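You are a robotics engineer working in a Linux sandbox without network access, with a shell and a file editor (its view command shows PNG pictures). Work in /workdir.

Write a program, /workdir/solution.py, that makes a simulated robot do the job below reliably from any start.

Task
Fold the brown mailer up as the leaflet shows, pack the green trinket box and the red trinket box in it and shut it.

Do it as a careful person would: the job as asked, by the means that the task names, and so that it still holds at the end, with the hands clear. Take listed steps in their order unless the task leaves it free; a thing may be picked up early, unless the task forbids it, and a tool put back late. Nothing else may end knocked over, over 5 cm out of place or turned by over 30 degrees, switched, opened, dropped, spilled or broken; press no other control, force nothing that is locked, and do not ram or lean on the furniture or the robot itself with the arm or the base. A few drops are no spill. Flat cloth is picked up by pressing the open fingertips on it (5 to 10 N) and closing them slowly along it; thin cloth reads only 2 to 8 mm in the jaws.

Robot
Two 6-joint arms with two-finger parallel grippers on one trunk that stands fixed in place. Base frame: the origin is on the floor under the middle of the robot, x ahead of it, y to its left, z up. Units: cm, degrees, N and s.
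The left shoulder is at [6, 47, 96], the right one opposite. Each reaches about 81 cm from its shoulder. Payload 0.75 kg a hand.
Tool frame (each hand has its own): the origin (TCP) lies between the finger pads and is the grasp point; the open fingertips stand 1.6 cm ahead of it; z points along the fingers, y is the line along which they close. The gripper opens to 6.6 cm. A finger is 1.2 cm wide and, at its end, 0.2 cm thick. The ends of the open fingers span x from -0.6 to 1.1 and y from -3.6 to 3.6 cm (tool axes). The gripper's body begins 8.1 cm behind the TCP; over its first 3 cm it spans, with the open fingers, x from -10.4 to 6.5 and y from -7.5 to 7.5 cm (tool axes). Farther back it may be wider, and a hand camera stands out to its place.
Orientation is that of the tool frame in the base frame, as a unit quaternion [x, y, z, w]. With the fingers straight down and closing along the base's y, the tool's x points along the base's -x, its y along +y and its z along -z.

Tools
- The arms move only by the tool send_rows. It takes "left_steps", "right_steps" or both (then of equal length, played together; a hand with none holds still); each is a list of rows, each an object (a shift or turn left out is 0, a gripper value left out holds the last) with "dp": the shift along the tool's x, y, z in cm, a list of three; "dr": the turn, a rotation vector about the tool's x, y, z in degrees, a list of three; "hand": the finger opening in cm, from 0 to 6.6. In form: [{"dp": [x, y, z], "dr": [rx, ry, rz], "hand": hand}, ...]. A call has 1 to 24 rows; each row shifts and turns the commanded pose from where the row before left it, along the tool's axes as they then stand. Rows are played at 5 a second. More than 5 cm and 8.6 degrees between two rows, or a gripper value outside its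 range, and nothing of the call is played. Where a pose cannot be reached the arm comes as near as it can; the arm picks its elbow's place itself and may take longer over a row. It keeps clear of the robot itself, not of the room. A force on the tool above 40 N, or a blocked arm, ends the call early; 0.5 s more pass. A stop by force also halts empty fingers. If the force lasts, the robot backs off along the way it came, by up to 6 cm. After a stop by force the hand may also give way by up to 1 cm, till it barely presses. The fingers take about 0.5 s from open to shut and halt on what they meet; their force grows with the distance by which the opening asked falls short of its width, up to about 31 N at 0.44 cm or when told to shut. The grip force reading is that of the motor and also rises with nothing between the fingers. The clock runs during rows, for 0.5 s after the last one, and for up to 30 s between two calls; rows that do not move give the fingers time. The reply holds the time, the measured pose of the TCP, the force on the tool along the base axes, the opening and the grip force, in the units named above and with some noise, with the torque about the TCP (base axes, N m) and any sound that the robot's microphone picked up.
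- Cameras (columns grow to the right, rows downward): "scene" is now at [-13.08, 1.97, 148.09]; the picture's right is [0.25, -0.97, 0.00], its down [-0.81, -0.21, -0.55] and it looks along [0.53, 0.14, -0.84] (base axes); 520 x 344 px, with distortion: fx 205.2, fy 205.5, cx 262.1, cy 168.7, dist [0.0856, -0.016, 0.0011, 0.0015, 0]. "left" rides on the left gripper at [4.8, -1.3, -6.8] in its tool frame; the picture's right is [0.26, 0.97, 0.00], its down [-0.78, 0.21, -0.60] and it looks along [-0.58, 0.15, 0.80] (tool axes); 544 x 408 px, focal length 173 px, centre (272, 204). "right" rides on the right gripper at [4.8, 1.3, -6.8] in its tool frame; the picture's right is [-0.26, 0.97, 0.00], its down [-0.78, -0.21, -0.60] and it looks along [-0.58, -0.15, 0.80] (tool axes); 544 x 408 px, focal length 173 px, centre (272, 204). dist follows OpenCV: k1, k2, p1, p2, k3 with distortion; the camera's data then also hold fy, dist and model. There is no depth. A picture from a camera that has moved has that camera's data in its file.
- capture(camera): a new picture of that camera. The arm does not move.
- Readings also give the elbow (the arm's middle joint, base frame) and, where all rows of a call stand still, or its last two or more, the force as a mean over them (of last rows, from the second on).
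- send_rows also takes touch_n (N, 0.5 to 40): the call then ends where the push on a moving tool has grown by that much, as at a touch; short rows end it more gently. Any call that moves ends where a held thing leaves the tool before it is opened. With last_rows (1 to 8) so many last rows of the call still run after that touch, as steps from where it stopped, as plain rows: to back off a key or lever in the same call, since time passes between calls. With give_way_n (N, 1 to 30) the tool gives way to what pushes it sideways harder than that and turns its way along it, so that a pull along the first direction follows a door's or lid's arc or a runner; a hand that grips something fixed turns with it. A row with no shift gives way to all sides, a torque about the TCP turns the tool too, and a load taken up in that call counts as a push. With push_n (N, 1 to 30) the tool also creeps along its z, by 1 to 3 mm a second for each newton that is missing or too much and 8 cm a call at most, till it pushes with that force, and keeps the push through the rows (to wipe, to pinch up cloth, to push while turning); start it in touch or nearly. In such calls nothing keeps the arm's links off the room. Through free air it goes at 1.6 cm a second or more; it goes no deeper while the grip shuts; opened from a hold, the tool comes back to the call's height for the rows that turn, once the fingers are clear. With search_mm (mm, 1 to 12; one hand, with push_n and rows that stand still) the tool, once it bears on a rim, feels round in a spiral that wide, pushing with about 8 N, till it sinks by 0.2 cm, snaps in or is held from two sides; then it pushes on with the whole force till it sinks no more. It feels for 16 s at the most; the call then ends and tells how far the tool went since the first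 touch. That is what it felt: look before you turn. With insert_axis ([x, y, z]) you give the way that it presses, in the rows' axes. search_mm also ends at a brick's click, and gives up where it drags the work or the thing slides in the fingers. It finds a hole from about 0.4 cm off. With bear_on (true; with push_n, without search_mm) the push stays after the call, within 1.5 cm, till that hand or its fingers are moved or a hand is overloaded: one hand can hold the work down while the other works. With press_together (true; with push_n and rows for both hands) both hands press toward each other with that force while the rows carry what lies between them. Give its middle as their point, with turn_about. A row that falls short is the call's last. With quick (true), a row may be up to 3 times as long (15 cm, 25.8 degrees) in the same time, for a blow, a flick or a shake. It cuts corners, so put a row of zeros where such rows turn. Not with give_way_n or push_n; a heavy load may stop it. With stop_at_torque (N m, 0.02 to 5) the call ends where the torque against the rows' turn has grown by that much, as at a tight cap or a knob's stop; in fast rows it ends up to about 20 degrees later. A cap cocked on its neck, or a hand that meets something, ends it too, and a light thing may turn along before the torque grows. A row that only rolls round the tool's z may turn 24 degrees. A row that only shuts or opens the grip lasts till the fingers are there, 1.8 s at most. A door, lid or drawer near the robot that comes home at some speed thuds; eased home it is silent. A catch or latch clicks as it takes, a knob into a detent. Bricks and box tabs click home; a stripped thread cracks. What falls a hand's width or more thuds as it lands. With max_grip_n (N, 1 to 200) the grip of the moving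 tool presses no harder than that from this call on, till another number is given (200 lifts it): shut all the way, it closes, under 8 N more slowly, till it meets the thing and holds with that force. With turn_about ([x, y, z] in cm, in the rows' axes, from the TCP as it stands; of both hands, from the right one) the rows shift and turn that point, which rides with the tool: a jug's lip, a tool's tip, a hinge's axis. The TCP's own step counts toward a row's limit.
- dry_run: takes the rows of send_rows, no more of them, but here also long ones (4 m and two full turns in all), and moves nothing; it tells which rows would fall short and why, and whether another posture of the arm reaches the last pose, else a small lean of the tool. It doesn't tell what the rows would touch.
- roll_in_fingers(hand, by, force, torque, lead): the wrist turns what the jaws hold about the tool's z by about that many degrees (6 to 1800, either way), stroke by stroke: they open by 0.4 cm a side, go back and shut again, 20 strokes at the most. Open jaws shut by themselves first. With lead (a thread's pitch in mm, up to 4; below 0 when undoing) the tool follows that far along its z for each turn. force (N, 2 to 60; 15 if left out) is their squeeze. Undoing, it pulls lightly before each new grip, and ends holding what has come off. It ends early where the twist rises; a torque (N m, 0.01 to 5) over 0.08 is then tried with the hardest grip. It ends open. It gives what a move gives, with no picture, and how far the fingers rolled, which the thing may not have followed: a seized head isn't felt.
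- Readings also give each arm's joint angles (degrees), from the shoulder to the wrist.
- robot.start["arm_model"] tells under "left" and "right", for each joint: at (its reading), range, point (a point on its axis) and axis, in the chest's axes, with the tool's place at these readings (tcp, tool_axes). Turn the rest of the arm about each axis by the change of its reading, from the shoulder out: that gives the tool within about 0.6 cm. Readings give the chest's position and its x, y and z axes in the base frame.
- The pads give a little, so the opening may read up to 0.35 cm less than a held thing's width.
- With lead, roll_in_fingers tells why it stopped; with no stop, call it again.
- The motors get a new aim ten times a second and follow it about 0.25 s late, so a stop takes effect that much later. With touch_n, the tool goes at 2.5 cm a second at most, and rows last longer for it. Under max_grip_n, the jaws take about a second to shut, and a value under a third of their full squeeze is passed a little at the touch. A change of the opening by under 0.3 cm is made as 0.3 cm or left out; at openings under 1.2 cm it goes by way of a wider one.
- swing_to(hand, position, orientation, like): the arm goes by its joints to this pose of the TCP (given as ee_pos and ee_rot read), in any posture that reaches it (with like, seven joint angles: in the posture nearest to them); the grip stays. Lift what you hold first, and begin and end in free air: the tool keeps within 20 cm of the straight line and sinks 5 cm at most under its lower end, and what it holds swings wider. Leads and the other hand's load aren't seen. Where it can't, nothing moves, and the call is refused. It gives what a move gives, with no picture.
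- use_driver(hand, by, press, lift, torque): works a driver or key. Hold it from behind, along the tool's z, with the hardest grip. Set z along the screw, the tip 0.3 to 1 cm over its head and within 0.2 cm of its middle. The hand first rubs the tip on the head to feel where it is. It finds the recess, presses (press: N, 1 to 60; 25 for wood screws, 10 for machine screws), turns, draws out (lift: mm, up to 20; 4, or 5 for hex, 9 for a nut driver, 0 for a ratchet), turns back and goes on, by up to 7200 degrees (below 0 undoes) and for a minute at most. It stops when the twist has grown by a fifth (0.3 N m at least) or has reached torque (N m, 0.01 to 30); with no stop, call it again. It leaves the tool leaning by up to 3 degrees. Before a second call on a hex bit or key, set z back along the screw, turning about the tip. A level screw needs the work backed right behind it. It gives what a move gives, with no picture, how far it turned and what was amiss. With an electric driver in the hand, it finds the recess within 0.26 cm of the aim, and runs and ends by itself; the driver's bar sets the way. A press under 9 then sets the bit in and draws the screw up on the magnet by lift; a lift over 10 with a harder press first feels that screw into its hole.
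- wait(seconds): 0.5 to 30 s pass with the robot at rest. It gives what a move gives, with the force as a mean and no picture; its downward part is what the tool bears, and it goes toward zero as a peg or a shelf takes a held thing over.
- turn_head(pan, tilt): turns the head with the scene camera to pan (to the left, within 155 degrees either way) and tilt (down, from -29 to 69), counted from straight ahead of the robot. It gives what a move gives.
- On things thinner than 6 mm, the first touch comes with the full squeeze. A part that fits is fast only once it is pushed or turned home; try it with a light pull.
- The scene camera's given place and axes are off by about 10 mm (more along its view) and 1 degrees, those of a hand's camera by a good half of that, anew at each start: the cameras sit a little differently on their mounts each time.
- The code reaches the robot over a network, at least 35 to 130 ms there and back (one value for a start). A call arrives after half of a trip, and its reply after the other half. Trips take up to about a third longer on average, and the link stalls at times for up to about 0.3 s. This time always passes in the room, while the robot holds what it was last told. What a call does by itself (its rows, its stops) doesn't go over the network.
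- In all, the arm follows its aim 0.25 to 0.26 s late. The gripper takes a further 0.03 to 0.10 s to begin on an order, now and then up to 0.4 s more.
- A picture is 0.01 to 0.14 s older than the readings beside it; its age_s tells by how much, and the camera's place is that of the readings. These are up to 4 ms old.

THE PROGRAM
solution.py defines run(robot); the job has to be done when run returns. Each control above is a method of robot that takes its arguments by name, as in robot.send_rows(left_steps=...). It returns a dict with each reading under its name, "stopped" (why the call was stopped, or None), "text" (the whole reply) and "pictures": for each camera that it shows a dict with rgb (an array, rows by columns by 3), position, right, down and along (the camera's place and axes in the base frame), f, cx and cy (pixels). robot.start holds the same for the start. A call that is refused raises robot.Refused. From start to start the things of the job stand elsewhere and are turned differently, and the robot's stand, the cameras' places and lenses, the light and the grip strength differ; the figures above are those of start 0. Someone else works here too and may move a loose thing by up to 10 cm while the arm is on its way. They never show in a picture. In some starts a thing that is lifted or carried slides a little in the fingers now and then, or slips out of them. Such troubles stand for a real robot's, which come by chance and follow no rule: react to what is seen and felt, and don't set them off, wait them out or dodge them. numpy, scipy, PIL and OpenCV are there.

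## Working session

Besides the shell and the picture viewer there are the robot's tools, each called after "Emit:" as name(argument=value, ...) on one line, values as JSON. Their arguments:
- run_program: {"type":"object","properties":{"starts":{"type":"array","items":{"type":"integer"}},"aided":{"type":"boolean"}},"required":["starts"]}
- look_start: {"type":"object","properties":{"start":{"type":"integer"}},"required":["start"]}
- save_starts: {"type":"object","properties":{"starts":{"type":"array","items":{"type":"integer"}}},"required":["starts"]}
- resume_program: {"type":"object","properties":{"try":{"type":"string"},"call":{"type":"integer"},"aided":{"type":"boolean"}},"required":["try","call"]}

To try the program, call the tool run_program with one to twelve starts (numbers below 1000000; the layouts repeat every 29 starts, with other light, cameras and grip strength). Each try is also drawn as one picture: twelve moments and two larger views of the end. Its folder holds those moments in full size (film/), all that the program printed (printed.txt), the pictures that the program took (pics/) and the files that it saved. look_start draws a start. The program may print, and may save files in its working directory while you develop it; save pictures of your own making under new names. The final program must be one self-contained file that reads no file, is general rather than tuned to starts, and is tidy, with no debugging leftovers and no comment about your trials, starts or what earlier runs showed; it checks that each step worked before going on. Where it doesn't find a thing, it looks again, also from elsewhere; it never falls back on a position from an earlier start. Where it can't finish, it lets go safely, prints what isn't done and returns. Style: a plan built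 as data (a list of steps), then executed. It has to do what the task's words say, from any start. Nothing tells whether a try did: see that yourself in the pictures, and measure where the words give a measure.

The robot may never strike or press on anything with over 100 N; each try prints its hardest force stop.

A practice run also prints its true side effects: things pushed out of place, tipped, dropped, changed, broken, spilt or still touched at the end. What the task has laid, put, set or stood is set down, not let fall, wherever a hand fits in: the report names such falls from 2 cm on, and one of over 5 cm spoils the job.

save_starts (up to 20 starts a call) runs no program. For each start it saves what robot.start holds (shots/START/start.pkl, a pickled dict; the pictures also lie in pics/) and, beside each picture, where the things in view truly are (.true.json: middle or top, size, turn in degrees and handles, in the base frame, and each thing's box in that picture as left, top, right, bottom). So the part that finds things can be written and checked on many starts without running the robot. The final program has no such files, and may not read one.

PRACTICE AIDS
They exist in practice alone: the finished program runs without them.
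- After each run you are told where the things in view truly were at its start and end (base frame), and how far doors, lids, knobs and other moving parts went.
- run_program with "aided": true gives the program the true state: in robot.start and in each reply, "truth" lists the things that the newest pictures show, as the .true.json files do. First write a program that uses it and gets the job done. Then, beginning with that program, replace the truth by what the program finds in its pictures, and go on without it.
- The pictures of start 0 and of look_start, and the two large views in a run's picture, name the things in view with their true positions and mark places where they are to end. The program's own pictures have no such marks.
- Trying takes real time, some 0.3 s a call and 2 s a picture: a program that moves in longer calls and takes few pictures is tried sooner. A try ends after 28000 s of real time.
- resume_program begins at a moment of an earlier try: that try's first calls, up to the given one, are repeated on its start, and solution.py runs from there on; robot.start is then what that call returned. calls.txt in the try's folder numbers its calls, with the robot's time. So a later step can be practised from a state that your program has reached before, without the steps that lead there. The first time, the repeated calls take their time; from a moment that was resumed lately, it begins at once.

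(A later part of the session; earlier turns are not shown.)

```bash
cd /workdir; cat v2/plan.py v2/track.py v2/scene.py
```

```text
LIMITS = np.array([[-170, 170], [-100, 68], [10, 170], [-171, 171], [12, 122], [-171, 171]])
def _skin():
    g = np.mgrid[-20:20:0.9, -11:27:0.9].reshape(2, -1).T; k = LABELS[((g[:, 1] + 13) * 20).astype(int), ((g[:, 0] + 21) * 20).astype(int)]
    half = len(RIM) // 2
    return np.vstack([np.c_[g, 0 * k][k >= 0], RIM[:half] * [1, 1, 0]]), np.r_[k[k >= 0], RIM_OWNER[:half]]
SKIN, SKIN_OWNER = _skin()
def skin(m):
    R, t = m.frames()[:2]; return np.einsum('nij,nj->ni', R[SKIN_OWNER], SKIN) + t[SKIN_OWNER]
BODY = np.array([[-0.5, 0, -10.35, 1.8, 7.5, 1.1], [-5.3, 0, -13.1, 5.9, 2.3, 2.2], [3.4, 0, -9.9, 2.6, 2.4, 1.0], [-1, 0, -20, 3.4, 3.8, 5.0]])
BODY_POINTS = np.vstack([b[:3] + b[3:] * np.stack(np.meshgrid(*[np.linspace(-1, 1, int(h / 1.6) + 2) for h in b[3:]]), -1).reshape(-1, 3) for b in BODY])
@functools.lru_cache(None)
def finger_points(opening, step=0.25):
    s = np.r_[np.arange(-0.1, 3, step), np.arange(3, 7.6, 2 * step)]
    return np.vstack([np.c_[x, b * (opening / 2 + y), -s] for x in (np.minimum(0.5 + 0.26 * s, 2.2), -np.minimum(0.5 + 0.4 * s, 3.0)) for b in (1, -1) for y in (0.095 * s, np.minimum(0.22 + 0.43 * s, 2.5))])
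def hand_gaps(X, opening):
    """Distances of points (in the tool's axes, from between the fingertips) to the fingers and to the hand's body."""
    u, s, big = abs(X[:, 1]) - opening / 2, -X[:, 2], np.maximum; t = np.minimum(s, 6.3); x = abs(X[:, 0] + 0.07 * t) - 0.5 - 0.33 * t
    finger = big(big(big(0.095 * s - u, (u - 0.22 - 0.43 * s) * 0.92), big(u - 2.5, x * 0.95)), big(-0.1 - s, s - 9.3))
    return finger, functools.reduce(np.minimum, [box_gap(X - b[:3], b[3:]) for b in BODY])
def box_gap(X, half):
    d = abs(X) - half; return np.maximum(np.maximum(d[:, 0], d[:, 1]), d[:, 2])
class Posture:
    """The room that an arm takes up: points of its fingers, of its hand's body and of its forearm's middle line."""
    def __init__(s, a, q, opening):
        p, s.R, _, pivots = chain(a.h, q + a.zero); s.p = p + s.R @ a.tip + a.base; s.q, s.opening, s.held = q, opening, a.held
        s.fingers = s.p + finger_points(round(opening, 1), 0.5) @ s.R.T; s.body = s.p + BODY_POINTS @ s.R.T
        s.forearm = pivots[2] + (pivots[3] - pivots[2]) * np.linspace(0, 1, 13)[:, None]
    def near(s, X):
        """Which of the points are near the hand, and their distances to its fingers and to its body."""
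        X = (X - s.p) @ s.R; close = box_gap(X - [-2, 0, -12], np.array([14.5, 13.5, 17])) < 0
        return close, *hand_gaps(X[close], s.opening)
    def apart(s, taken, least=-np.inf):
        """By how much the arm is clearer than it has to be of the room that the other one takes."""
        hand, forearm = taken; _, fingers, body = s.near(hand); gap = min(body.min(initial=9) - 1.7, fingers.min(initial=9) - 1.0)
        if gap < least: return gap
        return min(gap, np.min(hand_gaps((forearm - s.p) @ s.R, s.opening)) - 6.0, cdist(np.vstack(taken), s.forearm[4::2]).min() - 6.0)
def thinned(X, size): return X[np.unique(np.round(X / size), axis=0, return_index=True)[1]]
def sweep(postures):
    """The room that an arm takes up in several postures: points of the hand and of the forearm."""
    return thinned(np.vstack([x for p in postures for x in (p.fingers, p.body)]), 1.2), thinned(np.vstack([p.forearm for p in postures]), 2.0)
def standing(a): return sweep([Posture(a, a.q, a.opening)])

class World:
    """The mailer, the table's edge, and the other things as boxes (centre, axes, half size)."""
    def __init__(s, m):
        s.m = m; s.edge = None; s.pressed, s.clicks = collections.Counter(), collections.Counter(); s.packed = set(); s.stage = s.board_home = None; s.parked = False; s.tries = collections.Counter(); s.tried, s.failed = [], []; s.things = {'platform': (np.array([0, 0, 74.0]), np.eye(3), np.array([18.8, 70, 9.3]))}
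    def having(s, m):
        other = copy.copy(s); other.m = m; return other
    def gaps(s, posture, cloud, touch):
        fingers, body = posture.fingers, posture.body
        yield min(body[:, 2].min() - TABLE_Z - 1.2, 9 if 'table' in touch else fingers[:, 2].min() - TABLE_Z - 0.2)
        close, finger_gap, body_gap = posture.near(cloud[0]); allowed = np.array([n in touch for n in NAMES])
        yield min(body_gap.min(initial=9) - 0.7, finger_gap[~allowed[cloud[1][close]]].min(initial=9) - 0.4)
        yield cdist(cloud[0][cloud[0][:, 2] > posture.forearm[:, 2].min() - 7], posture.forearm[5:]).min(initial=9) - 5.4
        for name, (centre, axes, half) in s.things.items():
            yield min(box_gap((body - centre) @ axes, half).min() - 1.0, box_gap((posture.forearm - centre) @ axes, half).min() - 5.0,
                      9 if name in touch else box_gap((fingers - centre) @ axes, half).min() - 0.6)
        if posture.held:
            centre, axes, half = posture.held; yield min(box_gap(((cloud[0] - posture.p) @ posture.R - centre) @ axes, half).min(), posture.p[2] - TABLE_Z - 4.0) - 0.5
    def room(s, posture, cloud=None, touch=(), other=None, least=-np.inf):
        """By how much the arm is clearer than it has to be. touch: what the fingers may meet."""
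        room = posture.apart(other, least) if other else 9.0
        for gap in s.gaps(posture, cloud or cloud_of(s.m), touch):
            if room < least: break
            room = min(room, gap)
        return room

class Mark:
    """A pose on a stroke, with the mailer's shape there, what the fingers may touch and how they push. alone: the other hand isn't there yet."""
    def __init__(s, p, R, opening, m, touch=(), load=None, alone=False):
        s.p, s.R, s.opening, s.m, s.touch, s.load, s.alone = p, R, opening, m, touch, np.zeros(3) if load is None else load, alone
    def __iter__(s): return iter((s.p, s.R, s.opening, s.load))
def cloud_of(m):
    """Points all over the mailer, and the panel that each belongs to."""
    if isinstance(m, tuple): return m
    if 'cloud' not in m.memo(): m.known['cloud'] = skin(m), SKIN_OWNER
    return m.known['cloud']
def joined(shapes):
    X, owner = map(np.concatenate, zip(*map(cloud_of, shapes))); ix = np.unique(np.c_[np.round(X / 0.6), owner], axis=0, return_index=True)[1]
    return X[ix], owner[ix]
def strain(q):
    """How awkward a posture is: stretched, near a joint's stop or near the wrist's dead point."""
    return (max(0, 45 - q[2]) / 20) ** 2 + (max(0, 30 - q[4]) / 14) ** 2 + (max(0, q[1] - 58) / 9) ** 2 + (max(0, abs(q[5]) - 140) / 40) ** 2 + (max(0, q[2] - 140) / 15) ** 2
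def allowed(q, slack=0.0): return q is not None and (q > LIMITS[:, 0] - slack).all() and (q < LIMITS[:, 1] + slack).all()
def reach_cost(a, p, R):
    q = a.solve(p, R); return strain(q) if allowed(q, 6) else np.inf
def tightness(gap): return 2.5 * max(0, 1 - gap) ** 2

BRACE = 0.55
def commanded(a, posture, load): return Posture(a, posture.q + a.give(posture.q, wrench(load)), posture.opening)
class Stroke:
    """A way for one arm through some marks. It may come with the stroke by which the other arm holds the mailer."""
    def __init__(s, arm, marks, postures, cost, gap):
        s.arm, s.marks, s.postures, s.cost, s.gap, s.hold = arm, marks, postures, cost, gap, None
    def taken(s): return sweep([p for p, k in zip(s.postures, s.marks) if not k.alone])
    def aimed(s): return sweep([commanded(s.arm, p, k.load) for p, k in zip(s.postures, s.marks) if not k.alone])
    def leeway(s, b, posture):
        """By how much the arms' commands are clear of each other while this one pushes and the other one, in that posture, leans against it."""
        push = max((k.load[:2] for k in s.marks), key=np.linalg.norm)
        return commanded(b, posture, np.r_[-BRACE * push, -22]).apart(s.aimed) + 1.3
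def joints_for(a, marks):
    out = []
    for k in marks:
        q = a.solve(k.p, k.R)
        if not allowed(q) or (out and abs(q - out[-1]).max() > 100): return None
        out.append(q)
    return out
def strokes(w, options, other=None, least=-0.25, limit=9.0):
    """The strokes that are within reach and clear, cheapest first. options: (cost, arm, function that gives the marks, the strain in that cost)."""
    ready = []
    for n, (cost, a, make, counted) in enumerate(sorted(options, key=lambda option: option[0])):
        while ready and ready[0][0] <= cost: yield heapq.heappop(ready)[2]
        if cost > limit: break
        marks = make(); joints = joints_for(a, marks)
        if joints is None: continue
        cost += max(map(strain, joints)) - counted + 0.35 * sum(h == a.h and np.trace(R.T @ marks[-1].R) > 2.995 for h, R in w.failed); gap, postures = 1.0, []
        for k, q in list(zip(marks, joints))[::-1]:
            postures.insert(0, Posture(a, q, k.opening)); gap = min(gap, w.room(postures[0], cloud_of(k.m), k.touch, None if k.alone else other, least))
            if gap < least: break
        else:
            cost += tightness(gap); heapq.heappush(ready, (cost, n, Stroke(a, marks, postures, cost, gap)))
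    yield from (stroke for cost, _, stroke in sorted(ready) if cost <= limit)
def choose(w, options, **limits):
    for stroke in strokes(w, options, **limits): return stroke
    raise NoRoom('there is no room for the hand')
def choose_beside(rig, w, a, options):
    """The stroke for one hand while the other one stays where it is."""
    b = rig.other(a); holder = Posture(b, b.q, b.opening)
    found = itertools.islice(strokes(w, [o for o in options if o[1] is a], sweep([holder]), least=-0.9, limit=16), 5); best = None
    for stroke in found:
        if best and stroke.cost > best.cost: break
        stroke.cost += 3 * max(0, -stroke.leeway(b, holder))
        if not best or stroke.cost < best.cost: best = stroke
    if best is None: raise NoRoom('there is no room for the hand')
    return best
def choose_pair(rig, w, options, holders, in_step=False, least=-0.25):
    """A stroke for one hand, and one by which the other hand holds the mailer. holders(arm, stroke) gives the options for that."""
    best, cost, pools = None, 12.0, {}
    for stroke in itertools.islice(strokes(w, options, limit=8), 30):
        if stroke.cost + 0.3 > cost: break
        b = rig.other(stroke.arm)
        if b not in pools: pools[b] = itertools.tee(itertools.islice(strokes(w, holders(b, stroke), limit=5), 400), 1)[0]
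        for hold in copy.copy(pools[b]):
            if stroke.cost + hold.cost > cost - 0.1: break
            gap = 1.0
            for i, (k, posture) in enumerate(zip(hold.marks[::-1], hold.postures[::-1])):
                if gap > least and not k.alone: gap = min(gap, posture.apart(sweep([stroke.postures[-1 - i]]) if in_step else stroke.taken, least))
            total = stroke.cost + hold.cost + tightness(gap - least - 0.25)
            if gap > least and total < cost and not in_step: total += 3 * max(0, -stroke.leeway(b, hold.postures[-1]))
            if gap > least and total < cost: best, stroke.hold, cost = stroke, hold, total
    if best is None: raise NoRoom('there is no room for both hands')
    best.cost = cost
    return best
@functools.lru_cache(None)
def attitudes(leans, turn, around=30):
    """Tool axes that point down with these leans, in all directions and spun about the fingers."""
    return [(lean, rot(lean * np.array([cosd(az), sind(az), 0])) @ np.diag([-1.0, 1, -1]) @ Rz(spin))
            for lean in leans for az in range(0, 360 if lean else 1, around) for spin in range(0, 360, turn)]

def raised(a, q, height, radius=99.0):
    """The posture with the fingertips at least that high, and the wrist no farther out than radius."""
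    p, R = a.pose(q); p = p + max(0, TABLE_Z + height - p[2]) * UP; wrist = p - R[:, 2] * (HAND + 1.5) - SH[a.h]
    r = math.hypot(*wrist[:2]); p[:2] -= wrist[:2] / r * max(0, r - min(radius, math.sqrt(max(58.5 ** 2 - wrist[2] ** 2, 100))))
    up = a.solve(p, R)
    return up if allowed(up, 2) and abs(up - q).max() < 110 else q
def route(w, a, q1, opening, other, margin):
    """Postures that lead from the arm's goal to q1 through free air."""
    q0, best = a.goal, (-np.inf, None)
    room = lambda q: min(w.room(Posture(a, q, o), other=other) for o in {round(opening, 1), round(a.opening, 1)})
    ends = [(a.pose(q)[0], room(q)) for q in (q0, q1)]
    for h0, h1, radius in [(0, 0, 99)] + [(h, k, r) for r in (99, 40, 28) for h, k in ((10, 10), (17, 17), (26, 0), (0, 26), (26, 26), (32, 32))]:
        via = [q0, raised(a, q0, h0), raised(a, q0, h0, radius), raised(a, q1, h1, radius), raised(a, q1, h1), q1]; worst = np.inf
        for u, v in zip(via, via[1:]):
            n = int(abs((v - u) * [1, 1, 0.9, 0.4, 0.45, 0.25]).max() / 1.6)
            for t in np.arange(1, n + 1) / max(n, 1):
                if worst < best[0]: break
                q = u + (v - u) * t; p = a.pose(q)[0]
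                worst = min(worst, room(q) - min([margin] + [gap - 0.3 + 0.2 * np.linalg.norm(p - end) for end, gap in ends]))
        if worst > best[0]: best = worst, [v for u, v in zip(via, via[1:]) if abs(v - u).max() > 0.01]
        if worst >= 0: break
    if best[0] < 0.1 - margin: raise NoWay('there is no free way for the %s arm' % a.h)
    return best[1]
def travel(rig, w, a, q1, opening=None, margin=1.5):
    """Take the arm through free air to the posture q1."""
    rig.make_sure(a); rows, q0 = [], a.goal; a.planted = False
    for q in route(w, a, q1, a.opening if opening is None else opening, standing(rig.other(a)), margin):
        rows += [(v, None, np.zeros(3)) for v in rig.blend(a, q0, q)]; q0 = q
    rows += [(q1, None, np.zeros(3))]; rows[len(rows) // 2] = (rows[len(rows) // 2][0], opening, np.zeros(3))
    rig.play({a: rows})

def box_corners(centre, axes, half): return centre + (half * np.array(list(itertools.product((-1, 1), repeat=3)))) @ axes.T
def blank_out(w, v):
    """Take no note of where the view shows a packed trinket box."""
    boxes = hull_mask(v, [box_corners(centre, axes, half + 0.4) for centre, axes, half in map(w.things.get, w.packed)])
    v.kind[..., 1:] *= 1 - boxes[..., None] * (w.m['L'] < 68)
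def weigh_pixels(w, v):
    """What each pixel adds (in square cm) where the model covers it: less if it shows no card, more if it does and the table should lie behind."""
    point, normal = w.edge; angles = np.radians(np.arange(0, 360, 6)); ring = w.m.pos + 34 * np.c_[np.cos(angles), np.sin(angles), 0 * angles]
    ring -= np.minimum((ring - point) @ normal - 1, 0)[:, None] * normal; ahead = v.axes[:, 2]; level = ahead * [1, 1, 0]
    ring -= np.minimum((ring - v.eye) @ ahead - 4, 0)[:, None] * level / max(level @ level, 0.05)
    table = hull_mask(v, [ring]) & ~hull_mask(v, [box_corners(centre, axes, half + 0.8) for name, (centre, axes, half) in w.things.items() if name != 'platform' and name not in w.packed])
    v.worth = (v.kind[..., 0] * table - v.kind[..., 1]) * np.float32((w.m.pos - v.eye) @ ahead / v.f[0]) ** 2
def agreement(m, views):
    """How well the mailer's area and contour match the views."""
    total, polygons = 0.0, corners(m)
    for v in views:
        _, u, n, behind = outline(v, m.frames()); trust = 1.0 if v.arm else 0.4
        total += trust * 0.7 * cv2.sumElems(v.worth * draw([v.project(P) for P in polygons], v.worth.shape))[0]
        if len(u):
            known = sample(v.kind, u + 2.5 * n)[:, :2].sum(1); known = np.where(behind, known, sample(v.kind, u - 2.5 * n)[:, :2].sum(1) * sample(v.kind, u + 2.5 * n)[:, 1] + sample(v.kind, u + 2.5 * n)[:, 0] * 0.5)
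            total += trust * (edge_scores(v, u, n, behind, 2)[0].max(1) - 0.35 * np.minimum(known, 1)).sum()
    return total
RANGES = {'F': (0, 110, 5), 'B': (0, 94, 2), 'L': (0, 98, 2.5), 'T': (0, 125, 6), 'e': (-54, 94, 6), 'w': (-6, 94, 6), 'o': (0, 92, 4), 't': (0, 100, 6), 'i': (0, 180, 6)}
def scan(m, name, views, likely):
    """The mailer with the angle of one crease, or the curl of a side flap, that matches the views best. likely: the angles expected, the likeliest first."""
    if name[-1] == 'o' and len(likely) > 1:
        flap = lambda outer, rolled: levelled(m.copy(**{name: outer, name[0] + 't': rolled, name[0] + 'i': 0}))
        shapes = [flap(90, 180)] + [flap(outer, rolled) for outer in range(0, 73, 9) for rolled in range(0, 45 + 3 * outer // 2, 15)]
    else: shapes = [m.copy(**{name: angle}) for angle in np.arange(*RANGES[name[-1]]) if len(likely) > 1 or abs(angle - m[name]) < 30]
    shapes = [m] + [shape for shape in shapes if corners(shape)[IDX[name]][:, 2].min() > TABLE_Z - 0.3]
    return max(shapes, key=lambda shape: agreement(shape, views) - min(abs(shape[name] - angle) + 8 * i for i, angle in enumerate(likely)) / 6)
def held_fast(m):
    """The creases that keep their angle because a side wall is rolled in, or the lid tucked in."""
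    sides = [side for side in 'lr' if m[side + 'o'] > 75]
    return [side + part for side in sides for part in ('o', 't', 'i', 'fe', 'be')] + ['F', 'B'][:len(sides)] + ['lw', 'rw'] * int(m['L'] > 68)
def play_of(m):
    """How far each crease may have gone by itself: one that is still flat hardly moves."""
    return {**{name: 2.5 if m[name] else 0.6 for name in NAMES}, **dict.fromkeys(held_fast(m), 0.01)}
def levelled(m):
    """The mailer standing level, with no crease bent the wrong way, those that are nearly flat quite so, and those that are held fast square."""
    angles = np.clip(m.ang, *np.transpose([(0, 0)] + [RANGES[name[-1]][:2] for name in NAMES[1:]])); m = Mailer(m.pos, Rz(m.yaw), angles * (abs(angles) > 2.5))
    for side in 'lr':
        rolled = m[side + 't'] + m[side + 'i']; m[side + 't'] = min(0.82 * rolled, 20 + 0.45 * rolled); m[side + 'i'] = rolled - m[side + 't']
    return m.copy(**dict.fromkeys(held_fast(m), 90))
def refit(m, views, doubt):
    """The mailer's place by the panels that have stayed as they were, then the angles of the others, then all together."""
    loose = LINEAGE[:, [IDX[name] for name in doubt if len(doubt[name]) > 1]].any(1)
    for v in views: v.eye, v.axes = v.eye0, v.axes0
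    m = fit(m, views, play_of(m), (14, 9, 6, 4), (1.5, 5.0), skip=loose)[0]
    for name in sorted(doubt, key=lambda name: (name[-1] != 'o', IDX[name])):
        if name[-1] == 'o' or name not in held_fast(m): m = scan(m, name, views, doubt[name][::-1] if name[-1] not in 'ti' else (m[name],))
    for ear in ('lfe', 'lbe', 'rfe', 'rbe'):
        if m[ear] > 55 and ear not in (*doubt, *held_fast(m)): m = scan(m, ear, views, (m[ear],))
    spread = {**play_of(m), **{name: 2.0 if name[-1] == 'i' else 6.0 for name in doubt if name not in held_fast(m)}}
    m = levelled(fit(m, views, spread, (5, 3, 3))[0])
    return agreement(m, views), mismatch(m, views) + max(0, 160 - sum(v.support for v in views if v.arm)), m, [(v.eye, v.axes) for v in views]
def mismatch(m, views):
    """The area (square cm) at which the mailer and the hands' views disagree."""
    wrong = 0.0
    for v in views:
        inside = draw([v.project(P) for P in corners(m)], v.worth.shape); rim = around(inside, 2) | around(1 - inside, 2)
        wrong += float((np.maximum(v.worth * (1 - 2.0 * inside), 0) * (1 - rim)).sum())
    return wrong
def track(w, views, doubt):
    """Fit the mailer to the views; if it doesn't match, search farther and doubt more. Returns whether it matches. doubt: {crease: (angle before, angle expected)}."""
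    for v in views: weigh_pixels(w, v)
    found = [refit(w.m, views, doubt)]; unsure = {side + 'o': (50, 90) for side in 'lr' if rolled_in(w.m, side) and not seated(w, side)}
    for start in (w.m, w.m.copy(**{name: angles[0] for name, angles in doubt.items()})):
        if found[-1][1] < 45: break
        m = find_mailer(views, find_mailer(views, start, 14, range(-60, 61, 6))[1], 3, range(-6, 7, 2))[1]
        found.append(refit(m, views, {**{name: (m[name],) for name in NAMES[1:]}, **unsure, **doubt}))
    _, wrong, m, cameras = max(found, key=lambda fitted: fitted[0] - 15 * (fitted is not found[0])); w.m = m if wrong < 110 else w.m.placed(*m.pos[:2], m.yaw)
    for v, camera in zip(views, cameras): v.eye, v.axes = camera
    if wrong > 25 or len(found) > 1: log('    mis', [int(mismatch(w.m, [v])) for v in views], len(found))
    return wrong < 110

def from_above(v, image, centre, yaw, half, cell=0.5, height=TABLE_Z):
    """The image laid out on a level plane, and the place of each of its cells."""
    u = np.arange(-half, half + 0.01, cell); X = np.r_[centre[:2], height] + np.dstack([*np.meshgrid(u, u), 0 * np.add.outer(u, u)]) @ Rz(yaw).T
    uv = v.project(X); seen = v.inside(uv, 0) & ((X - v.eye) @ v.axes[:, 2] > 1)
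    return sample(image.astype(np.float32), uv) * (seen[..., None] if image.ndim == 3 else seen), X
def draw(polygons, shape):
    mask = np.zeros(shape, np.uint8)
    for P in polygons: cv2.fillPoly(mask, [np.round(np.clip(P, -4000, 4000) * 8).astype(np.int32)], 1, shift=3)
    return mask
def corners(m):
    """The outline of each panel."""
    R, t = m.frames()[:2]; return [np.c_[PANELS[n][3], np.zeros(len(PANELS[n][3]))] @ R[k].T + t[k] for k, n in enumerate(NAMES)]
def search(views, centre, reach, size, cell, yaws, rate):
    """The place near centre, on its level, and the yaw at which a pattern fits best: (score, place, yaw). views: [(view, images)].

    rate(yaw, shadow, mean) gives a view's score at every place. shadow(polygons) is the mask that its camera casts from
    them on that level; mean(k, mask) is the mean of its image k under that."""
    n = round(size / cell); best = -np.inf, centre, 0
    maps = [[from_above(v, im, centre, 0, (round(reach / cell) + n) * cell, cell, centre[2]) for im in images] for v, images in views]
    def shadow(eye, polygons):
        return draw([(eye + (P - eye) * (centre[2] - eye[2]) / np.minimum(P[:, 2:] - eye[2], -1) - centre)[:, :2] / cell + n for P in polygons], (2 * n + 1,) * 2)
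    def mean(own, k, mask): return cv2.matchTemplate(own[k][0], (mask / max(mask.sum(), 1)).astype(np.float32), cv2.TM_CCORR)
    for yaw in yaws:
        score = sum(rate(yaw, functools.partial(shadow, v.eye), functools.partial(mean, own)) for (v, _), own in zip(views, maps)) / len(views)
        i, j = np.unravel_index(score.argmax(), score.shape)
        if score[i, j] > best[0]: best = float(score[i, j]), maps[0][0][1][i + n, j + n], yaw
    return best
def around(mask, cells): return cv2.dilate(mask, cv2.getStructuringElement(cv2.MORPH_ELLIPSE, (2 * cells + 1,) * 2)) - mask
def rectangle(centre, yaw, x, y, y0=0.0, z=0.0): return centre + np.array([[-x, y0 - y, z], [x, y0 - y, z], [x, y0 + y, z], [-x, y0 + y, z]]) @ Rz(yaw).T
def find_mailer(views, m, reach, turns):
    """The mailer, slid and turned so that it covers the card in the pictures, and how well it does."""
    def rate(turn, shadow, mean):
        inside = shadow(corners(Mailer(m.pos, Rz(turn) @ m.R, m.ang))); return mean(0, inside) - mean(0, around(inside, 3))
    score, pos, turn = search([(v, [v.kind[..., 0] - v.kind[..., 1]]) for v in views], m.pos, reach, 36, 0.5, turns, rate)
    return score, Mailer(pos, Rz(turn) @ m.R, m.ang)
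def find_trinket(v, colour, near, reach, yaws=range(0, 180, 9)):
    """A trinket box by its coloured lid with the white ribbon: (score, middle of its top, yaw)."""
    red, yellow, least = v.hue[..., 0], v.hue[..., 1], v.img.min(-1)
    lid = ramp(red, 0.38, 0.56) * ramp(yellow, 0.42, 0.3) if colour == 'red' else ramp(red, -0.12, -0.25) * (0.4 + 0.6 * ramp(yellow, 0.09, 0.15))
    images = [lid * ramp(v.lum, 8, 14) * (1 - v.hidden), 0.5 * np.log(least + 8) + 0.7 * np.log((least + 4) / (v.img.max(-1) + 4)), v.kind[..., 0]]; found = 0, near, 0; x, y = TRINKET[:2]
    for cell, reach, turns in ((0.3, reach, yaws), (0.1, 1.0, range(-8, 9, 2))):
        _, centre, first = found
        def rate(yaw, shadow, mean):
            top, low = rectangle(centre, yaw, x, y), rectangle(centre, yaw, x, y, z=-1.1); stripe = lambda y0, width: shadow([rectangle(centre, yaw, x - 0.3, width, y0)])
            inside = shadow([top] + [np.array([top[k - 1], top[k], low[k], low[k - 1]]) for k in range(4)]); ribbon = stripe(0, 0.15)
            ridge = mean(1, ribbon) - np.maximum(mean(1, stripe(1.1, 0.2)), mean(1, stripe(-1.1, 0.2)))
            return mean(0, inside * (1 - stripe(0, 0.6))) - 0.8 * mean(0, around(inside, round(0.6 / cell))) + np.tanh(ridge / 0.4) * (1 - mean(2, ribbon) * (colour != 'red'))
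        found = search([(v, images)], centre, reach, 7, cell, [first + t for t in turns], rate)
    return found
def find_board(v, m, near, reach):
    """The pale board that the trinket boxes stand on: (score, middle of its top, yaw)."""
    mailer = draw([v.project(P) for P in corners(m)], v.lum.shape); evidence = (v.kind[..., 0] - v.kind[..., 2]) * (1 - mailer - around(mailer, 2)); centre = np.r_[near[:2], TABLE_Z + 0.6]
    def rate(yaw, shadow, mean):
        inside = shadow([rectangle(centre, yaw, *BOARD[:2])]); return mean(0, around(1 - inside, 3)) - mean(0, around(inside, 3))
    return search([(v, [evidence])], centre, reach, 12, 0.4 if reach > 8 else 0.25, range(0, 180, 4 if reach > 8 else 3), rate)
def find_table_edge(v, near):
    """The table's edge on the robot's side: a point on it and the level normal that leads onto the table."""
    green, X = from_above(v, v.kind[..., 2] * ramp(v.lum, 20, 30), near, 0, 62); solid = cv2.morphologyEx((green > 0.5).astype(np.uint8), cv2.MORPH_OPEN, np.ones((3, 3), np.uint8))
    _, part, stats, _ = cv2.connectedComponentsWithStats(solid); top = X[(stats[part, cv2.CC_STAT_AREA] > 40) & (solid > 0)]
    def side(azimuth):
        normal = Rz(azimuth)[:, 0]; depth = top @ normal; return (depth < depth.min() + 1).sum(), top[depth.argmin()], normal
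    return max(map(side, range(15, 80)), key=lambda s: s[0])[1:]
def find_leaflet(v, near):
    """The leaflet's slanting board as a box, from where its white foot meets the green table."""
    white = ramp(v.lum / v.bright, 0.85, 1.1) * ramp(v.hue[..., 0], -0.2, -0.1) * ramp(v.hue[..., 1], 0.2, 0.12); best = (0, None, None)
    for yaw in range(-85, -5, 2):
        (G, X), (W, _) = (from_above(v, im, near, yaw, 62) for im in (v.kind[..., 2], white))
        edge = np.roll(np.maximum(G, np.roll(G, 2, 0)), 1, 0) * np.roll(W, -1, 0)
        score = cv2.blur(edge, (84, 1)); d = X - np.r_[near[:2], TABLE_Z]; score *= (np.linalg.norm(d, axis=2) < 48) & (d @ Rz(yaw)[:, 1] > 5)
        k = np.unravel_index(score.argmax(), score.shape)
        if score[k] > best[0]: best = score[k], X[k], yaw
    if best[0] < 0.25: return None
    x, back, _ = Rz(best[2]).T; up = back * sind(30) + UP * cosd(30); n = np.cross(x, up)
    return best[1] + up * 16 - n * 8, np.column_stack([x, up, n]), np.array([23.0, 16, 8])
```

```bash
cd /workdir; cat v2/hold.py v2/lid.py v2/shift.py
```

```text
CREASE = {'F': 16.1, 'B': 16.1, 'L': 14.4, 'T': 13.4, 'e': 4.8, 'o': 11.3, 't': 10.7, 'i': 10.7, 'w': 10.1}
def hand_of(name): return -1 if name[0] == 'l' else 1
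def springs_to(angle): return max(0.0, 0.58 * (angle - 13))
def moment(name, angle, rest):
    """What it takes (N cm) to bend a crease to that angle from where it rests."""
    peak = 15 + max(rest, 0) / 0.58
    return CREASE[name[-1]] * (1.4 + 0.002 * angle) * min(1.0, max(0.0, angle - rest) / (peak - rest))
def bending_force(m, shape, names, point, helped=0.0, softness=1.0):
    """The force at a point that holds these creases of the mailer in that shape."""
    _, _, axes, pivots = shape.frames(); levers = np.array([np.cross(axes[IDX[n]], point - pivots[IDX[n]]) for n in names])
    need = np.array([moment(n, shape[n], m[n]) for n in names]) - helped
    return np.linalg.solve(levers.T @ levers + softness * np.eye(3), levers.T @ need)
def lowest(R, opening):
    """The height of the fingers' lowest point, from between the fingertips."""
    return (finger_points(opening) @ R[2]).min()
def bearing(shape, panel, x, y, R, opening=0.0, finger=0):
    """Where the hand is when a finger bears on the panel's outer face at (x, y)."""
    A, t = (v[IDX[panel]] for v in shape.frames()[:2]); p = A @ [x, y, 0] + t - R[:, 1] * finger * opening / 2
    P = finger_points(round(opening, 1)); P = (p + P[P[:, 1] * finger >= 0] @ R.T - t) @ A
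    u = np.clip((P[:, :2] + [21, 13]) * 20, 0, 839).astype(int); on = LABELS[u[:, 1], u[:, 0]] == IDX[panel]
    return p - A[:, 2] * (P[on, 2].max(initial=0) + THICK / 2)
def option(cost, a, make, *values, counted=0.0): return cost + counted, a, functools.partial(make, *values), counted

def finger_holds(a, m, cloud, spots):
    """The shut fingers bear on the floor, or on the top of a finished side wall. spots: (cost, x, y)."""
    def make(p, R, touch):
        p = p - lowest(R, 0) * UP
        return [Mark(p + 2.5 * UP - 0.5 * R[:, 2], R, 0, m, alone=True), Mark(p, R, 0, cloud, touch)]
    for cost, x, y in spots:
        on_wall = abs(x) > 7.5; p = m.at('floor', x, y, 5.55 if on_wall else THICK / 2)
        touch = [n for n in NAMES if n[0] == 'lr'[x > 0] and n[1] != 'w'] if on_wall else ('floor', 'B', 'table')
        for lean, R in attitudes((0, 14, 28), 180) if on_wall else attitudes((0, 14, 28, 42), 45):
            R = m.R @ R; effort = reach_cost(a, p, R)
            if effort < 3: yield option(cost + (lean / (30 if on_wall else 34)) ** 2, a, make, p, R, touch, counted=effort)
def wall_holds(a, m, cloud, spots):
    """The jaws take the front wall from above and press it down. spots: (cost, x)."""
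    upright = m.copy(F=max(m['F'], 87))
    def make(x, R):
        p = m.at('F', x, -9.0)
        return [Mark(p - 4 * R[:, 2], R, 2.6, m, alone=True), Mark(p, R, 2.6, m, ('F',), alone=True), Mark(upright.at('F', x, -9.0), R, 0.3, cloud, ('F',))]
    for (cost, x), side, out, flip in itertools.product(spots, (0, 15, -15, 30, -30, 42, -42), (-2, 3), (1, -1)):
        yield option(cost + (side / 33) ** 2 + (out + 2) / 10, a, make, x, m.R @ rot([out, 0, 0]) @ rot([0, side, 0]) @ frame(-UP, y=[0, flip, 0]))
def holds(m, floor=(), wall=()):
    def options(a, stroke):
        cloud = joined([k.m for k in stroke.marks]); return [*finger_holds(a, m, cloud, floor), *wall_holds(a, m, cloud, wall)]
    return options

def stand_by(rig, w, a, margin=1.5):
    p = np.array([30, 3 - 39 * SIGN[a.h], 105.0]); travel(rig, w, a, a.solve(p, stance(a.h, p, 5, 0, 0)), margin=margin)
def stance(h, p, lean, swing, spin):
    """Tool axes at p: leaning away from the shoulder, swung to the left of that, and spun about the fingers."""
    d = np.asarray(p) - SH[h]
    return Rz(math.degrees(math.atan2(d[1], d[0]))) @ rot([swing, -lean, 0]) @ np.diag([-1.0, 1, -1]) @ Rz(spin)
def approach(rig, w, stroke):
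    """Bring the hand to the start of its stroke."""
    a = stroke.arm; w.tried.append((a.h, stroke.marks[-1].R)); travel(rig, w, a, stroke.postures[0].q, stroke.marks[0].opening); rig.settle(a, 0.15)
def begin(rig, w, stroke):
    """Take the other arm away if it is in the way, go to the start and see that the mailer hasn't moved meanwhile."""
    b = rig.other(stroke.arm)
    if Posture(b, b.q, b.opening).apart(sweep(stroke.postures)) < 2.5: stand_by(rig, w, b)
    approach(rig, w, stroke); check_still(rig, w)
def bear_down(rig, a, force):
    load = force
    for _ in range(3):
        rig.press(a, -load * UP)
        if abs(a.force[2] - force) < 3: break
        load = min(force + 10, load + 0.8 * (force - a.force[2]))
def take(rig, a, mark):
    """Go in with open jaws and shut them."""
    rig.move(a, [mark], speed=1.2); rig.settle(a); rig.grip(a, 0, max_grip_n=200); a.gripping = True
def hold_down(rig, w, hold, force):
    a, last = hold.arm, hold.marks[-1]; begin(rig, w, hold)
    if len(hold.marks) == 2: rig.move(a, [(last.p + 0.7 * UP, last.R)], speed=0.8)
    else: take(rig, a, hold.marks[1])
    rig.move(a, [(last.p, last.R, None, -6 * UP)], speed=0.4); bear_down(rig, a, force); trace(rig, a, 'hold')
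def withdraw(rig, a, *shifts):
    """Stop pushing, then shift the hand."""
    p, R = a.pose(); a.goal = a.q.copy(); rig.move(a, [(p + shift, R) for shift in (0, *shifts)], speed=1.5)
def release(rig, a, opening, distance):
    """Stop pushing, open the jaws where they are and draw them back."""
    a.goal, a.gripping = a.q.copy(), False; rig.move(a, [a.pose()]); rig.grip(a, opening); withdraw(rig, a, -distance * a.pose()[1][:, 2])
def let_go(rig, hold):
    if len(hold.marks) == 2: withdraw(rig, hold.arm, 3 * UP)
    else: release(rig, hold.arm, 2.6, np.linalg.norm(hold.marks[0].p - hold.marks[1].p) + 0.5)
def beside(rig, w, stroke, options):
    """With the mailer held: see where it lies now, fit the stroke to that and go to its start."""
    glance(rig, w); stroke = choose_beside(rig, w, stroke.arm, options(w.m)); describe(w, stroke); approach(rig, w, stroke)
    return stroke.marks

def between(a, marks):
    """Steps through the marks, with the jaws moving a little at a time."""
    steps = []
    for k in marks:
        p, R, opening, load = steps[-1] if steps else (*a.pose(a.goal), a.opening, wrench(a.load)); turn = rv(k.R @ R.T)
        n = 0 if k.opening is None else math.ceil(abs(k.opening - opening) / 0.6 - 0.3)
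        steps += [(p + (k.p - p) * t, rot(turn * t) @ R, opening + (k.opening - opening) * t, load + (wrench(k.load) - load) * t) for t in np.arange(1, n) / max(n, 1)]
        steps.append((k.p, k.R, k.opening, wrench(k.load)))
    return steps
def braced(b, load):
    """A row in which the holding arm leans against the other one's push."""
    return b.goal, None, np.r_[-BRACE * load[:2], b.load[2]]
def stretched(rows, n): return [rows[((i + 1) * len(rows) - 1) // n] for i in range(n)]
def pushing(mark, load): return Mark(mark.p, mark.R, mark.opening, mark.m, load=load)
def gripping(marks): return [Mark(k.p, k.R, None, k.m, load=k.load) for k in marks]
def follow(rig, a, marks, most, extra=(0, 0, 0), holder=None, holder_marks=None, slack=3.5, **options):
    """Go through the marks; where the hand lags, it pushes harder, by up to most newtons. Returns that extra force."""
    a.planted = False
    for i, k in enumerate(marks):
        plans = {a: rig.rows(a, between(a, [pushing(k, wrench(k.load) + wrench(extra))]), 0.8)}
        if holder_marks: plans[holder] = stretched(rig.rows(holder, [holder_marks[i]], 0.3), len(plans[a]))
        elif holder: plans[holder] = [braced(holder, load) for _, _, load in plans[a]]
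        rig.play(plans, **options); trace(rig, a, 'f x[%s]' % fmt(np.array(extra) @ WORLD[0].m.R, 0), k is marks[-1]); lag = k.p - a.pose()[0]
        if np.linalg.norm(lag) > slack or (k.opening and a.opening > k.opening + 0.3 and a.squeeze > 14): raise Trouble('the %s hand is held up' % a.h)
        J = jacobian(a.h, a.q)[:3] * 180 / math.pi; soft = J @ (J.T / np.degrees(STIFF)[:, None]) / 100
        extra = extra + 0.6 * np.linalg.solve(soft + 0.05 * np.eye(3), lag); extra *= min(1, most / (np.linalg.norm(extra) + 1e-9))
    return extra
def ease_back(rig, a, marks, holder):
    """Go back through the marks with a fading push, so that the flap doesn't snap."""
    rows = rig.rows(a, between(a, [pushing(k, k.load * ramp(-i, 1 - len(marks), 1)) for i, k in enumerate(marks[::-1])]), 1.5)
    rig.play({a: rows, holder: [braced(holder, load) for _, _, load in rows]})

def wing_options(rig, m, wing):
    shapes = [m.copy(**{wing: t}) for t in angles_to(m[wing], 172, 18)]
    turns = [(lean / 100, lambda R, shape, lean=lean: rot(lean * ramp(shape[wing], 0, 170) * np.cross(shape.axes(wing)[:, 2], UP)) @ R) for lean in (18, 32)]
    return round_options(rig, m, wing, (hand_of(wing) * 10.6, 18.9), shapes, turns, (0, 14, 28, 42))
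def lid_holds(a, m, cloud, spots):
    """The jaws reach over the tuck flap, take the upright lid and press it down."""
    def make(x, R):
        p = m.at('L', x, 20.6)
        return [Mark(p - 7.5 * R[:, 2], R, 2.6, m, alone=True), Mark(p, R, 2.6, m, ('L', 'T'), alone=True), Mark(p, R, 0.3, cloud, ('L', 'T'))]
    for (cost, x), side, flip in itertools.product(spots, (0, 15, -15, 28, -28, 40, -40), (1, -1)):
        yield option(cost + (side / 40) ** 2, a, make, x, m.axes('L') @ rot([0, 0, side]) @ frame([0, -1, 0], y=[0, 0, flip]))
def plan_wing(rig, w, wing):
    spots = [(0.08 * x, -hand_of(wing) * x) for x in (0, 2, 4)]
    return choose_pair(rig, w, wing_options(rig, w.m, wing), lambda a, stroke: lid_holds(a, w.m, joined([k.m for k in stroke.marks]), spots))
def fold_wing(rig, w, stroke, wing): push_round(rig, w, stroke, wing, lambda m: wing_options(rig, m, wing), 12)

def flap_options(rig, m, shapes, load, opening):
    """The jaws take the tuck flap and lead it through these shapes. load(number of the shape, grip point, point on the crease) is how they bear on it."""
    def make(x, side, flip):
        marks = []
        for i, shape in enumerate(shapes):
            R = shape.axes('T') @ rot([0, 0, side]) @ frame([0, -1, 0], y=[0, 0, flip]); p = shape.at('T', x, 23.9)
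            marks.append(Mark(p, R, 0.3, shape, ('T',), load(i, p, shape.at('T', x, 21.91))))
        first, last = marks[0], marks[-1]
        return [Mark(first.p - 5 * first.R[:, 2], first.R, opening, m), Mark(first.p, first.R, opening, m, ('T',)), *marks, Mark(last.p - 5 * last.R[:, 2], last.R, 2.6, last.m)]
    return [option(0.1 * abs(x) + (side / 50) ** 2, a, make, x, side, flip)
            for a, x, side, flip in itertools.product(rig.arms, (0, 3, -3), (0, 10, -10, 20, -20, 35, -35, 50, -50, 60, -60, 75, -75), (1, -1))]
TUCK_BEND = (0, 0), (5, 11), (8, 24), (8, 39), (8, 54), (8, 69), (8, 82), (6, 62), (3, 42)
def plan_tuck(rig, w):
    """The jaws bend the tuck flap of the upright lid forward, and bear down so that the box stays."""
    m = w.m; shapes = [m.copy(L=max(lid, m['L']), T=max(flap, m['T'])) for lid, flap in TUCK_BEND]
    def load(i, p, crease):
        shape, rest = shapes[i], m if i < 7 else m.copy(T=38); lid, flap = (moment(n, shape[n], rest[n]) for n in 'LT')
        _, y, z = (crease - shape.at('L', 0, 10.94)) @ m.R; down = 8 * ramp(shape['L'], 60, 5); force = m.R @ [0, (flap - lid - down * y) / z, -down]
        return wrench(force, moment=(flap - np.cross(p - crease, force) @ m.R[:, 0]) * m.R[:, 0])
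    return choose(w, flap_options(rig, m, shapes, load, 2.6))
def fold_tuck(rig, w, stroke):
    a = stroke.arm; begin(rig, w, stroke); take(rig, a, stroke.marks[1]); trace(rig, a, 'grip', True)
    follow(rig, a, gripping(stroke.marks[2:-1]), 0); release(rig, a, 2.6, 5.5)
def opening_options(rig, m):
    flattest = max(m['T'] - 25, min(m['T'], 75 - m['L']))
    shapes = [m.copy(L=lid, T=min(m['T'], flattest + m['L'] - lid)) for lid in (*np.linspace(m['L'], -12, math.ceil(m['L'] / 10) + 2), 2)]
    def load(i, p, crease): return wrench(-shapes[i].axes('L')[:, 2] * moment('L', m['L'] - shapes[i]['L'], 0) / 10.97 * (i < len(shapes) - 1), crease - p)
    return flap_options(rig, m, shapes, load, 2.6 + (m['T'] - flattest) / 10)
def plan_open(rig, w):
    """The jaws draw a lid that has missed the box upright again by its tuck flap, while the other hand holds the box down."""
    tops = [(0.1 * abs(y + 3), x, y) for x in (-8.05, 8.05) for y in (-3, -4.5, 0)]
    return choose_pair(rig, w, opening_options(rig, w.m), holds(w.m, tops, [(0.3, x) for x in (-4.5, -2.4, 2.4, 4.5)]))
def open_lid(rig, w, stroke):
    a, b = stroke.arm, stroke.hold.arm; hold_down(rig, w, stroke.hold, 14); marks = beside(rig, w, stroke, lambda m: opening_options(rig, m))
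    take(rig, a, marks[1]); follow(rig, a, gripping(marks[2:-1]), 2, holder=b); release(rig, a, 2.6, 5.5); let_go(rig, stroke.hold)

SPAN = 3.2
BENDING = (8, 46), (12, 56), (14, 68), (15, 80), (15, 92), (15, 103)
LOWERING = (17, 114), (27, 114), (37, 114), (46, 114), (54, 114), (61, 114), (67, 114), (72, 113)
PRESSING = (72, 102, 26, 4.6), (73, 100, 12, 5.6), (75, 98, 0, 6.2), (83, 94, 0, 6.2), (91, 89, 0, 6.2)
def fingertip_mark(shape, panel, y, R, opening, finger, force):
    return Mark(bearing(shape, panel, 0, y, R, opening, finger), R, opening, shape, ('L', 'T', 'F'), wrench(force, R[:, 1] * finger * opening / 2))
def squeezing_mark(shape, attitude):
    """The jaws hold the corner between the lid and its tuck flap, and bear straight down on it."""
    flap, lid = shape.at('T', 0, 21.91 + SPAN, -THICK / 2), shape.at('L', 0, 21.91 - SPAN, -THICK / 2); middle = (flap + lid) / 2
    tilt = shape.R @ rot([shape['L'] + shape['T'] / 2 - 90, 0, 0]); down = min(6.0, 23 / ((shape.at('L', 0, 10.94) - middle) @ shape.R[:, 1]))
    return Mark(middle - lowest(attitude, 0) * tilt[:, 2], tilt @ attitude, np.linalg.norm(flap - lid) - 0.3, shape, ('L', 'T', 'F'), -down * UP)
def plan_lid(rig, w):
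    """The open jaws straddle the tuck flap's crease. The front finger bends the flap under, and the jaws carry it down inside the front wall.
    Then the rear finger presses the lid home."""
    m = w.m; bending = [m] + [m.copy(L=max(lid, m['L'] + lid / 4), T=flap) for lid, flap in BENDING if flap > m['T'] + 4]; lowest_lid = bending[-1]['L'] + 2
    lowering = [m.copy(L=max(lid, lowest_lid), T=flap) for lid, flap in LOWERING]
    def make(side, flip, first):
        attitude = rot([0, side, 0]) @ frame(-UP, y=[0, flip, 0]); tilted = lambda tilt: m.R @ rot([tilt, 0, 0]) @ attitude
        marks = [fingertip_mark(shape, 'T', 21.91 + SPAN, tilted(max(first, shape['L'] - 30)), 4.6, -flip, bending_force(m, shape, 'LT', shape.at('T', 0, 21.91 + SPAN), softness=0.05)) for shape in bending]
        marks += [squeezing_mark(shape, attitude) for shape in lowering]
        marks += [fingertip_mark(m.copy(L=lid, T=flap), 'L', 21.91 - SPAN, tilted(tilt), opening, flip, -4 * UP) for lid, flap, tilt, opening in PRESSING]
        start, R = marks[0].p + m.axes('T') @ [0, 0, -0.8], marks[0].R
        return [Mark(start - 3 * R[:, 2], R, 4.6, m), Mark(start, R, 4.6, m, ('T',)), *marks]
    return choose(w, [option((side / 40) ** 2 + (first + 15) / 20, a, make, side, flip, first)
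                      for a, side, flip, first in itertools.product(rig.arms, (0, 10, -10, 20, -20, 30, -30, 40, -40), (1, -1), (-15, -8))])
def check_corner(rig, w, mark, marks):
    """See that the jaws hold the corner as at this mark. Fit the marks that are left to where the box lies now, and tighten them if the flap is bent too little."""
    before = w.m; w.m = before.copy(L=mark.m['L'], T=mark.m['T']); glance(rig, w, L=6, T=12); turn = w.m.R @ before.R.T; log('    seen L %.0f T %.0f' % (w.m['L'], w.m['T']))
    if w.m['T'] < 92: raise Slipped('the tuck flap has left the jaws')
    for k in marks: k.p, k.R = w.m.pos + turn @ (k.p - before.pos), turn @ k.R
    for k in marks[:-len(PRESSING)]: k.opening -= 0.047 * max(0, 115 - w.m['T'])
def shut_lid(rig, w, stroke):
    a, marks = stroke.arm, stroke.marks; gripped, last = len(marks) - len(LOWERING) - len(PRESSING), marks[-1]
    begin(rig, w, stroke); rig.move(a, [marks[1]], speed=1.5); rig.settle(a); follow(rig, a, marks[2:gripped + 1], 1.5, max_grip_n=200)
    for first, end in ((gripped + 1, gripped + 4), (gripped + 4, len(marks))):
        check_corner(rig, w, marks[first - 1], marks[first:]); follow(rig, a, marks[first:end], 2.0, slack=1.4)
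    rig.move(a, [pushing(last, 3 * last.load)], speed=0.4); trace(rig, a, 'press', True); withdraw(rig, a, 4 * UP)
def plan_press(rig, w):
    m, shut = w.m, w.m.copy(L=91, T=89)
    def make(R):
        return [Mark(bearing(m, 'L', 0, 19, R) + 3 * UP, R, 0, m), Mark(bearing(shut, 'L', 0, 19, R), R, 0, shut, ('L', 'T'))]
    efforts = [(lean, a, R, reach_cost(a, m.at('L', 0, 19), R)) for a in rig.arms for lean, R in attitudes((0, 14), 90)]
    return choose(w, [option(lean / 20, a, make, R, counted=effort) for lean, a, R, effort in efforts if effort < 3])
def press_lid(rig, w, stroke):
    """The shut fingers press the lid down near its front edge."""
    hold_down(rig, w, stroke, 10); trace(rig, stroke.arm, 'pressed', True); let_go(rig, stroke)

def clearance(w, m):
    """How far the mailer is from the other things, and its floor from hanging over the table's edge."""
    X = cloud_of(m)[0]; point, normal = w.edge; floor = rectangle(m.pos, m.yaw, 8.3, 5.6)
    gaps = [box_gap((X - centre) @ axes, half).min() for name, (centre, axes, half) in w.things.items() if name != 'platform' and name not in w.packed]
    return min(((floor - point) @ normal).min() + 1.5, *gaps)
def slide_path(w, goal):
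    """Places from the mailer's own to the goal (x, y, yaw) that are clear of other things, or None."""
    m = w.m; start = np.r_[m.pos[:2], m.yaw]; first = clearance(w, m)
    for bulge in sorted(itertools.product((0, -3, 3, -6), (0, -3, 3, 6), (0, -15, 15)), key=lambda b: np.linalg.norm(b * np.array([1, 1, 0.25]))):
        length = np.linalg.norm((abs(goal - start) + 2 * np.abs(bulge)) * [1, 1, 0.25]); steps = np.linspace(0, 1, math.ceil(length / 2.2) + 1)
        path = [m.placed(*(start + (goal - start) * t + 4 * t * (1 - t) * np.array(bulge))) for t in steps]
        if all(clearance(w, place) > min(0.9, first - 0.3 + t * length / 8) for place, t in zip(path[1:], steps[1:])): return path
    return None

DRAG_SPOTS = {'left': ((-5, 0), (-5, 8.3), (-11, 0), (0, 15), (-5, -8.3), (-5, 18)), 'right': ((6, -3), (11, 0), (10.5, -8.2), (16.5, -2), (5, -8.5), (6, 8.3))}
def drag_options(a, path):
    """The fingertips bear on the flat blank, or on the top of a finished side wall."""
    side = a.h[0]; walled = rolled_in(path[0], side); touch = [n for n in NAMES if n[0] == side and n[1] != 'w'] if walled else (*NAMES, 'table')
    spots = [(hand_of(side) * 8.05, y, 5.55) for y in (0, -2, -3.5)] if walled else [(x, y, THICK / 2) for x, y in DRAG_SPOTS[a.h]]
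    def make(spot, axes):
        marks = [Mark(place.at('floor', *spot) - lowest(axes(place), 0) * UP, axes(place), 0, place, touch) for place in path]
        return [Mark(marks[0].p + 3 * UP, marks[0].R, 0, path[0])] + marks
    for spot, (lean, R) in itertools.product(spots, attitudes((0, 14, 28), 180) if walled else attitudes((0, 14, 28, 40), 90)):
        axes = lambda place, R=R: place.R @ R if walled else R
        effort = max(reach_cost(a, place.at('floor', *spot), axes(place)) for place in (path[0], path[-1]))
        if effort < 3: yield option((lean / 35) ** 2 + 0.05 * max(0, 12 - math.hypot(*spot)), a, make, spot, axes, counted=effort)
def drag(rig, w, path):
    """A fingertip of each hand presses on the mailer and slides it."""
    stroke = choose_pair(rig, w, drag_options(rig.right, path), lambda a, stroke: drag_options(a, path), in_step=True); describe(w, stroke); pair = stroke, stroke.hold; force, level = 8.0, {}
    for own in pair:
        a, k = own.arm, own.marks[1]; (begin if own is stroke else approach)(rig, w, own)
        rig.move(a, [(k.p + 0.7 * UP, k.R)], speed=1.0); rig.move(a, [(k.p, k.R, None, -5 * UP)], speed=0.4); bear_down(rig, a, force); level[a] = a.pose()[0][2] + 0.05
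    for i in range(2, len(stroke.marks)):
        plans = {}
        for own in pair:
            a, k = own.arm, own.marks[i]; a.planted = False; step = k.p - own.marks[i - 1].p
            plans[a] = rig.rows(a, [(np.r_[k.p[:2], min(a.pose()[0][2], level[a])], k.R, None, force * (0.5 * step / max(np.linalg.norm(step), 0.5) - UP))], 0.7)
        n = max(map(len, plans.values())); rig.play({a: stretched(rows, n) for a, rows in plans.items()}); trace(rig, rig.left, 'drag'); trace(rig, rig.right, 'drag', True)
    for own in pair: withdraw(rig, own.arm, 4 * UP)
def carry(rig, w, path):
    """One hand takes the mailer by its front wall and slides it."""
    def make(x, side, flip):
        marks = [Mark(place.at('F', x, -9.0), place.axes('F') @ rot([0, 0, side]) @ frame([0, 1, 0], y=[0, 0, flip]), 3.0, place, ('F',)) for place in path]
        first, last = marks[0], marks[-1]
        return [Mark(first.p - 4.5 * first.R[:, 2], first.R, 3.0, path[0]), *marks, Mark(last.p - 4.5 * last.R[:, 2], last.R, 3.0, path[-1])]
    spots = (-2.4, 2.4) if any(rolled_in(w.m, side) for side in 'lr') else (-2.4, 2.4, -5, 5)
    stroke = choose(w, [option(abs(x) / 10 + (side / 30) ** 2, a, make, x, side, flip) for a, x, side, flip in itertools.product(rig.arms, spots, (0, 20, -20, 35, -35), (1, -1))])
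    a, marks = stroke.arm, stroke.marks; describe(w, stroke); begin(rig, w, stroke); take(rig, a, marks[1]); trace(rig, a, 'grip')
    rig.move(a, [(k.p + 0.15 * UP, k.R) for k in marks[2:-1]], speed=1.2, turn=3); rig.move(a, [(marks[-2].p, marks[-2].R)]); rig.settle(a, 0.2, 2); trace(rig, a, 'carried', True); release(rig, a, 3.0, 5)
def slide(rig, w, path):
    """Slide the mailer along the path, as far as the hands get in one go."""
    means = (carry, drag) if all(rolled_in(w.m, side) for side in 'lr') else (carry,) if w.m['F'] > 55 else (drag,)
    for part, by in itertools.product((path, path[:len(path) // 2 + 1], path[:3]), means):
        with contextlib.suppress(NoRoom):
            by(rig, w, part); w.m = part[-1]; return
    raise Trouble('the mailer cannot be slid')

HOMES = {'blank': (40, 10, -75), 'walls': (36.5, 2, -86), 'box': (37, 2, -86)}
PLACES = np.array(list(itertools.product(np.arange(28.5, 45, 1.5), np.arange(-2.5, 23, 1.5), np.arange(-104, -34, 6))))
def remoteness(place, other): return np.linalg.norm((np.asarray(place) - other) * [1.2, 1, 0.2], axis=-1)
def shapes_before(m, steps):
    """The mailer's shape as each of the steps will find it."""
    return list(itertools.accumulate(steps[:-1], lambda shape, step: shape.copy(**step.result), initial=m))
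def hardship(rig, w, steps, m):
    """How hard the steps are with the mailer lying so: the worst cost, and much more for each one from the first that can't be done."""
    worst = 0.0
    for i, (step, shape) in enumerate(zip(steps, shapes_before(m, steps))):
        try: worst = max(worst, step.plan(rig, w.having(shape), *step.subject).cost) if step.plan else worst
        except NoRoom: return worst + 20 * (len(steps) - i)
    return worst
def better_place(rig, w, steps):
    """The way to a place where the hands can do these steps, or None if the mailer may as well stay."""
    lowest_shape = w.m.copy(B=17) if 17 < w.m['B'] < 60 else w.m; here = np.r_[w.m.pos[:2], w.m.yaw]
    best, path, tried = hardship(rig, w, steps, w.m) - 0.5 + 10 * (clearance(w, lowest_shape) < 0.3), None, [here]; log('  here %.1f' % best)
    for place in PLACES[np.argsort(remoteness(PLACES, HOMES[steps[0].stage]) + 0.1 * remoteness(PLACES, here))]:
        if best < 4.2 + 0.35 * len(tried) or len(tried) > 12: break
        if remoteness(tried, place).min() < 2.2 or clearance(w, lowest_shape.placed(*place)) < 1.2: continue
        way = slide_path(w, place); tried.append(place); cost = hardship(rig, w, steps, way[-1]) if way else np.inf; log('  place', fmt(place), '%.1f' % cost)
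        if cost < best: best, path = cost, way
    return path
```

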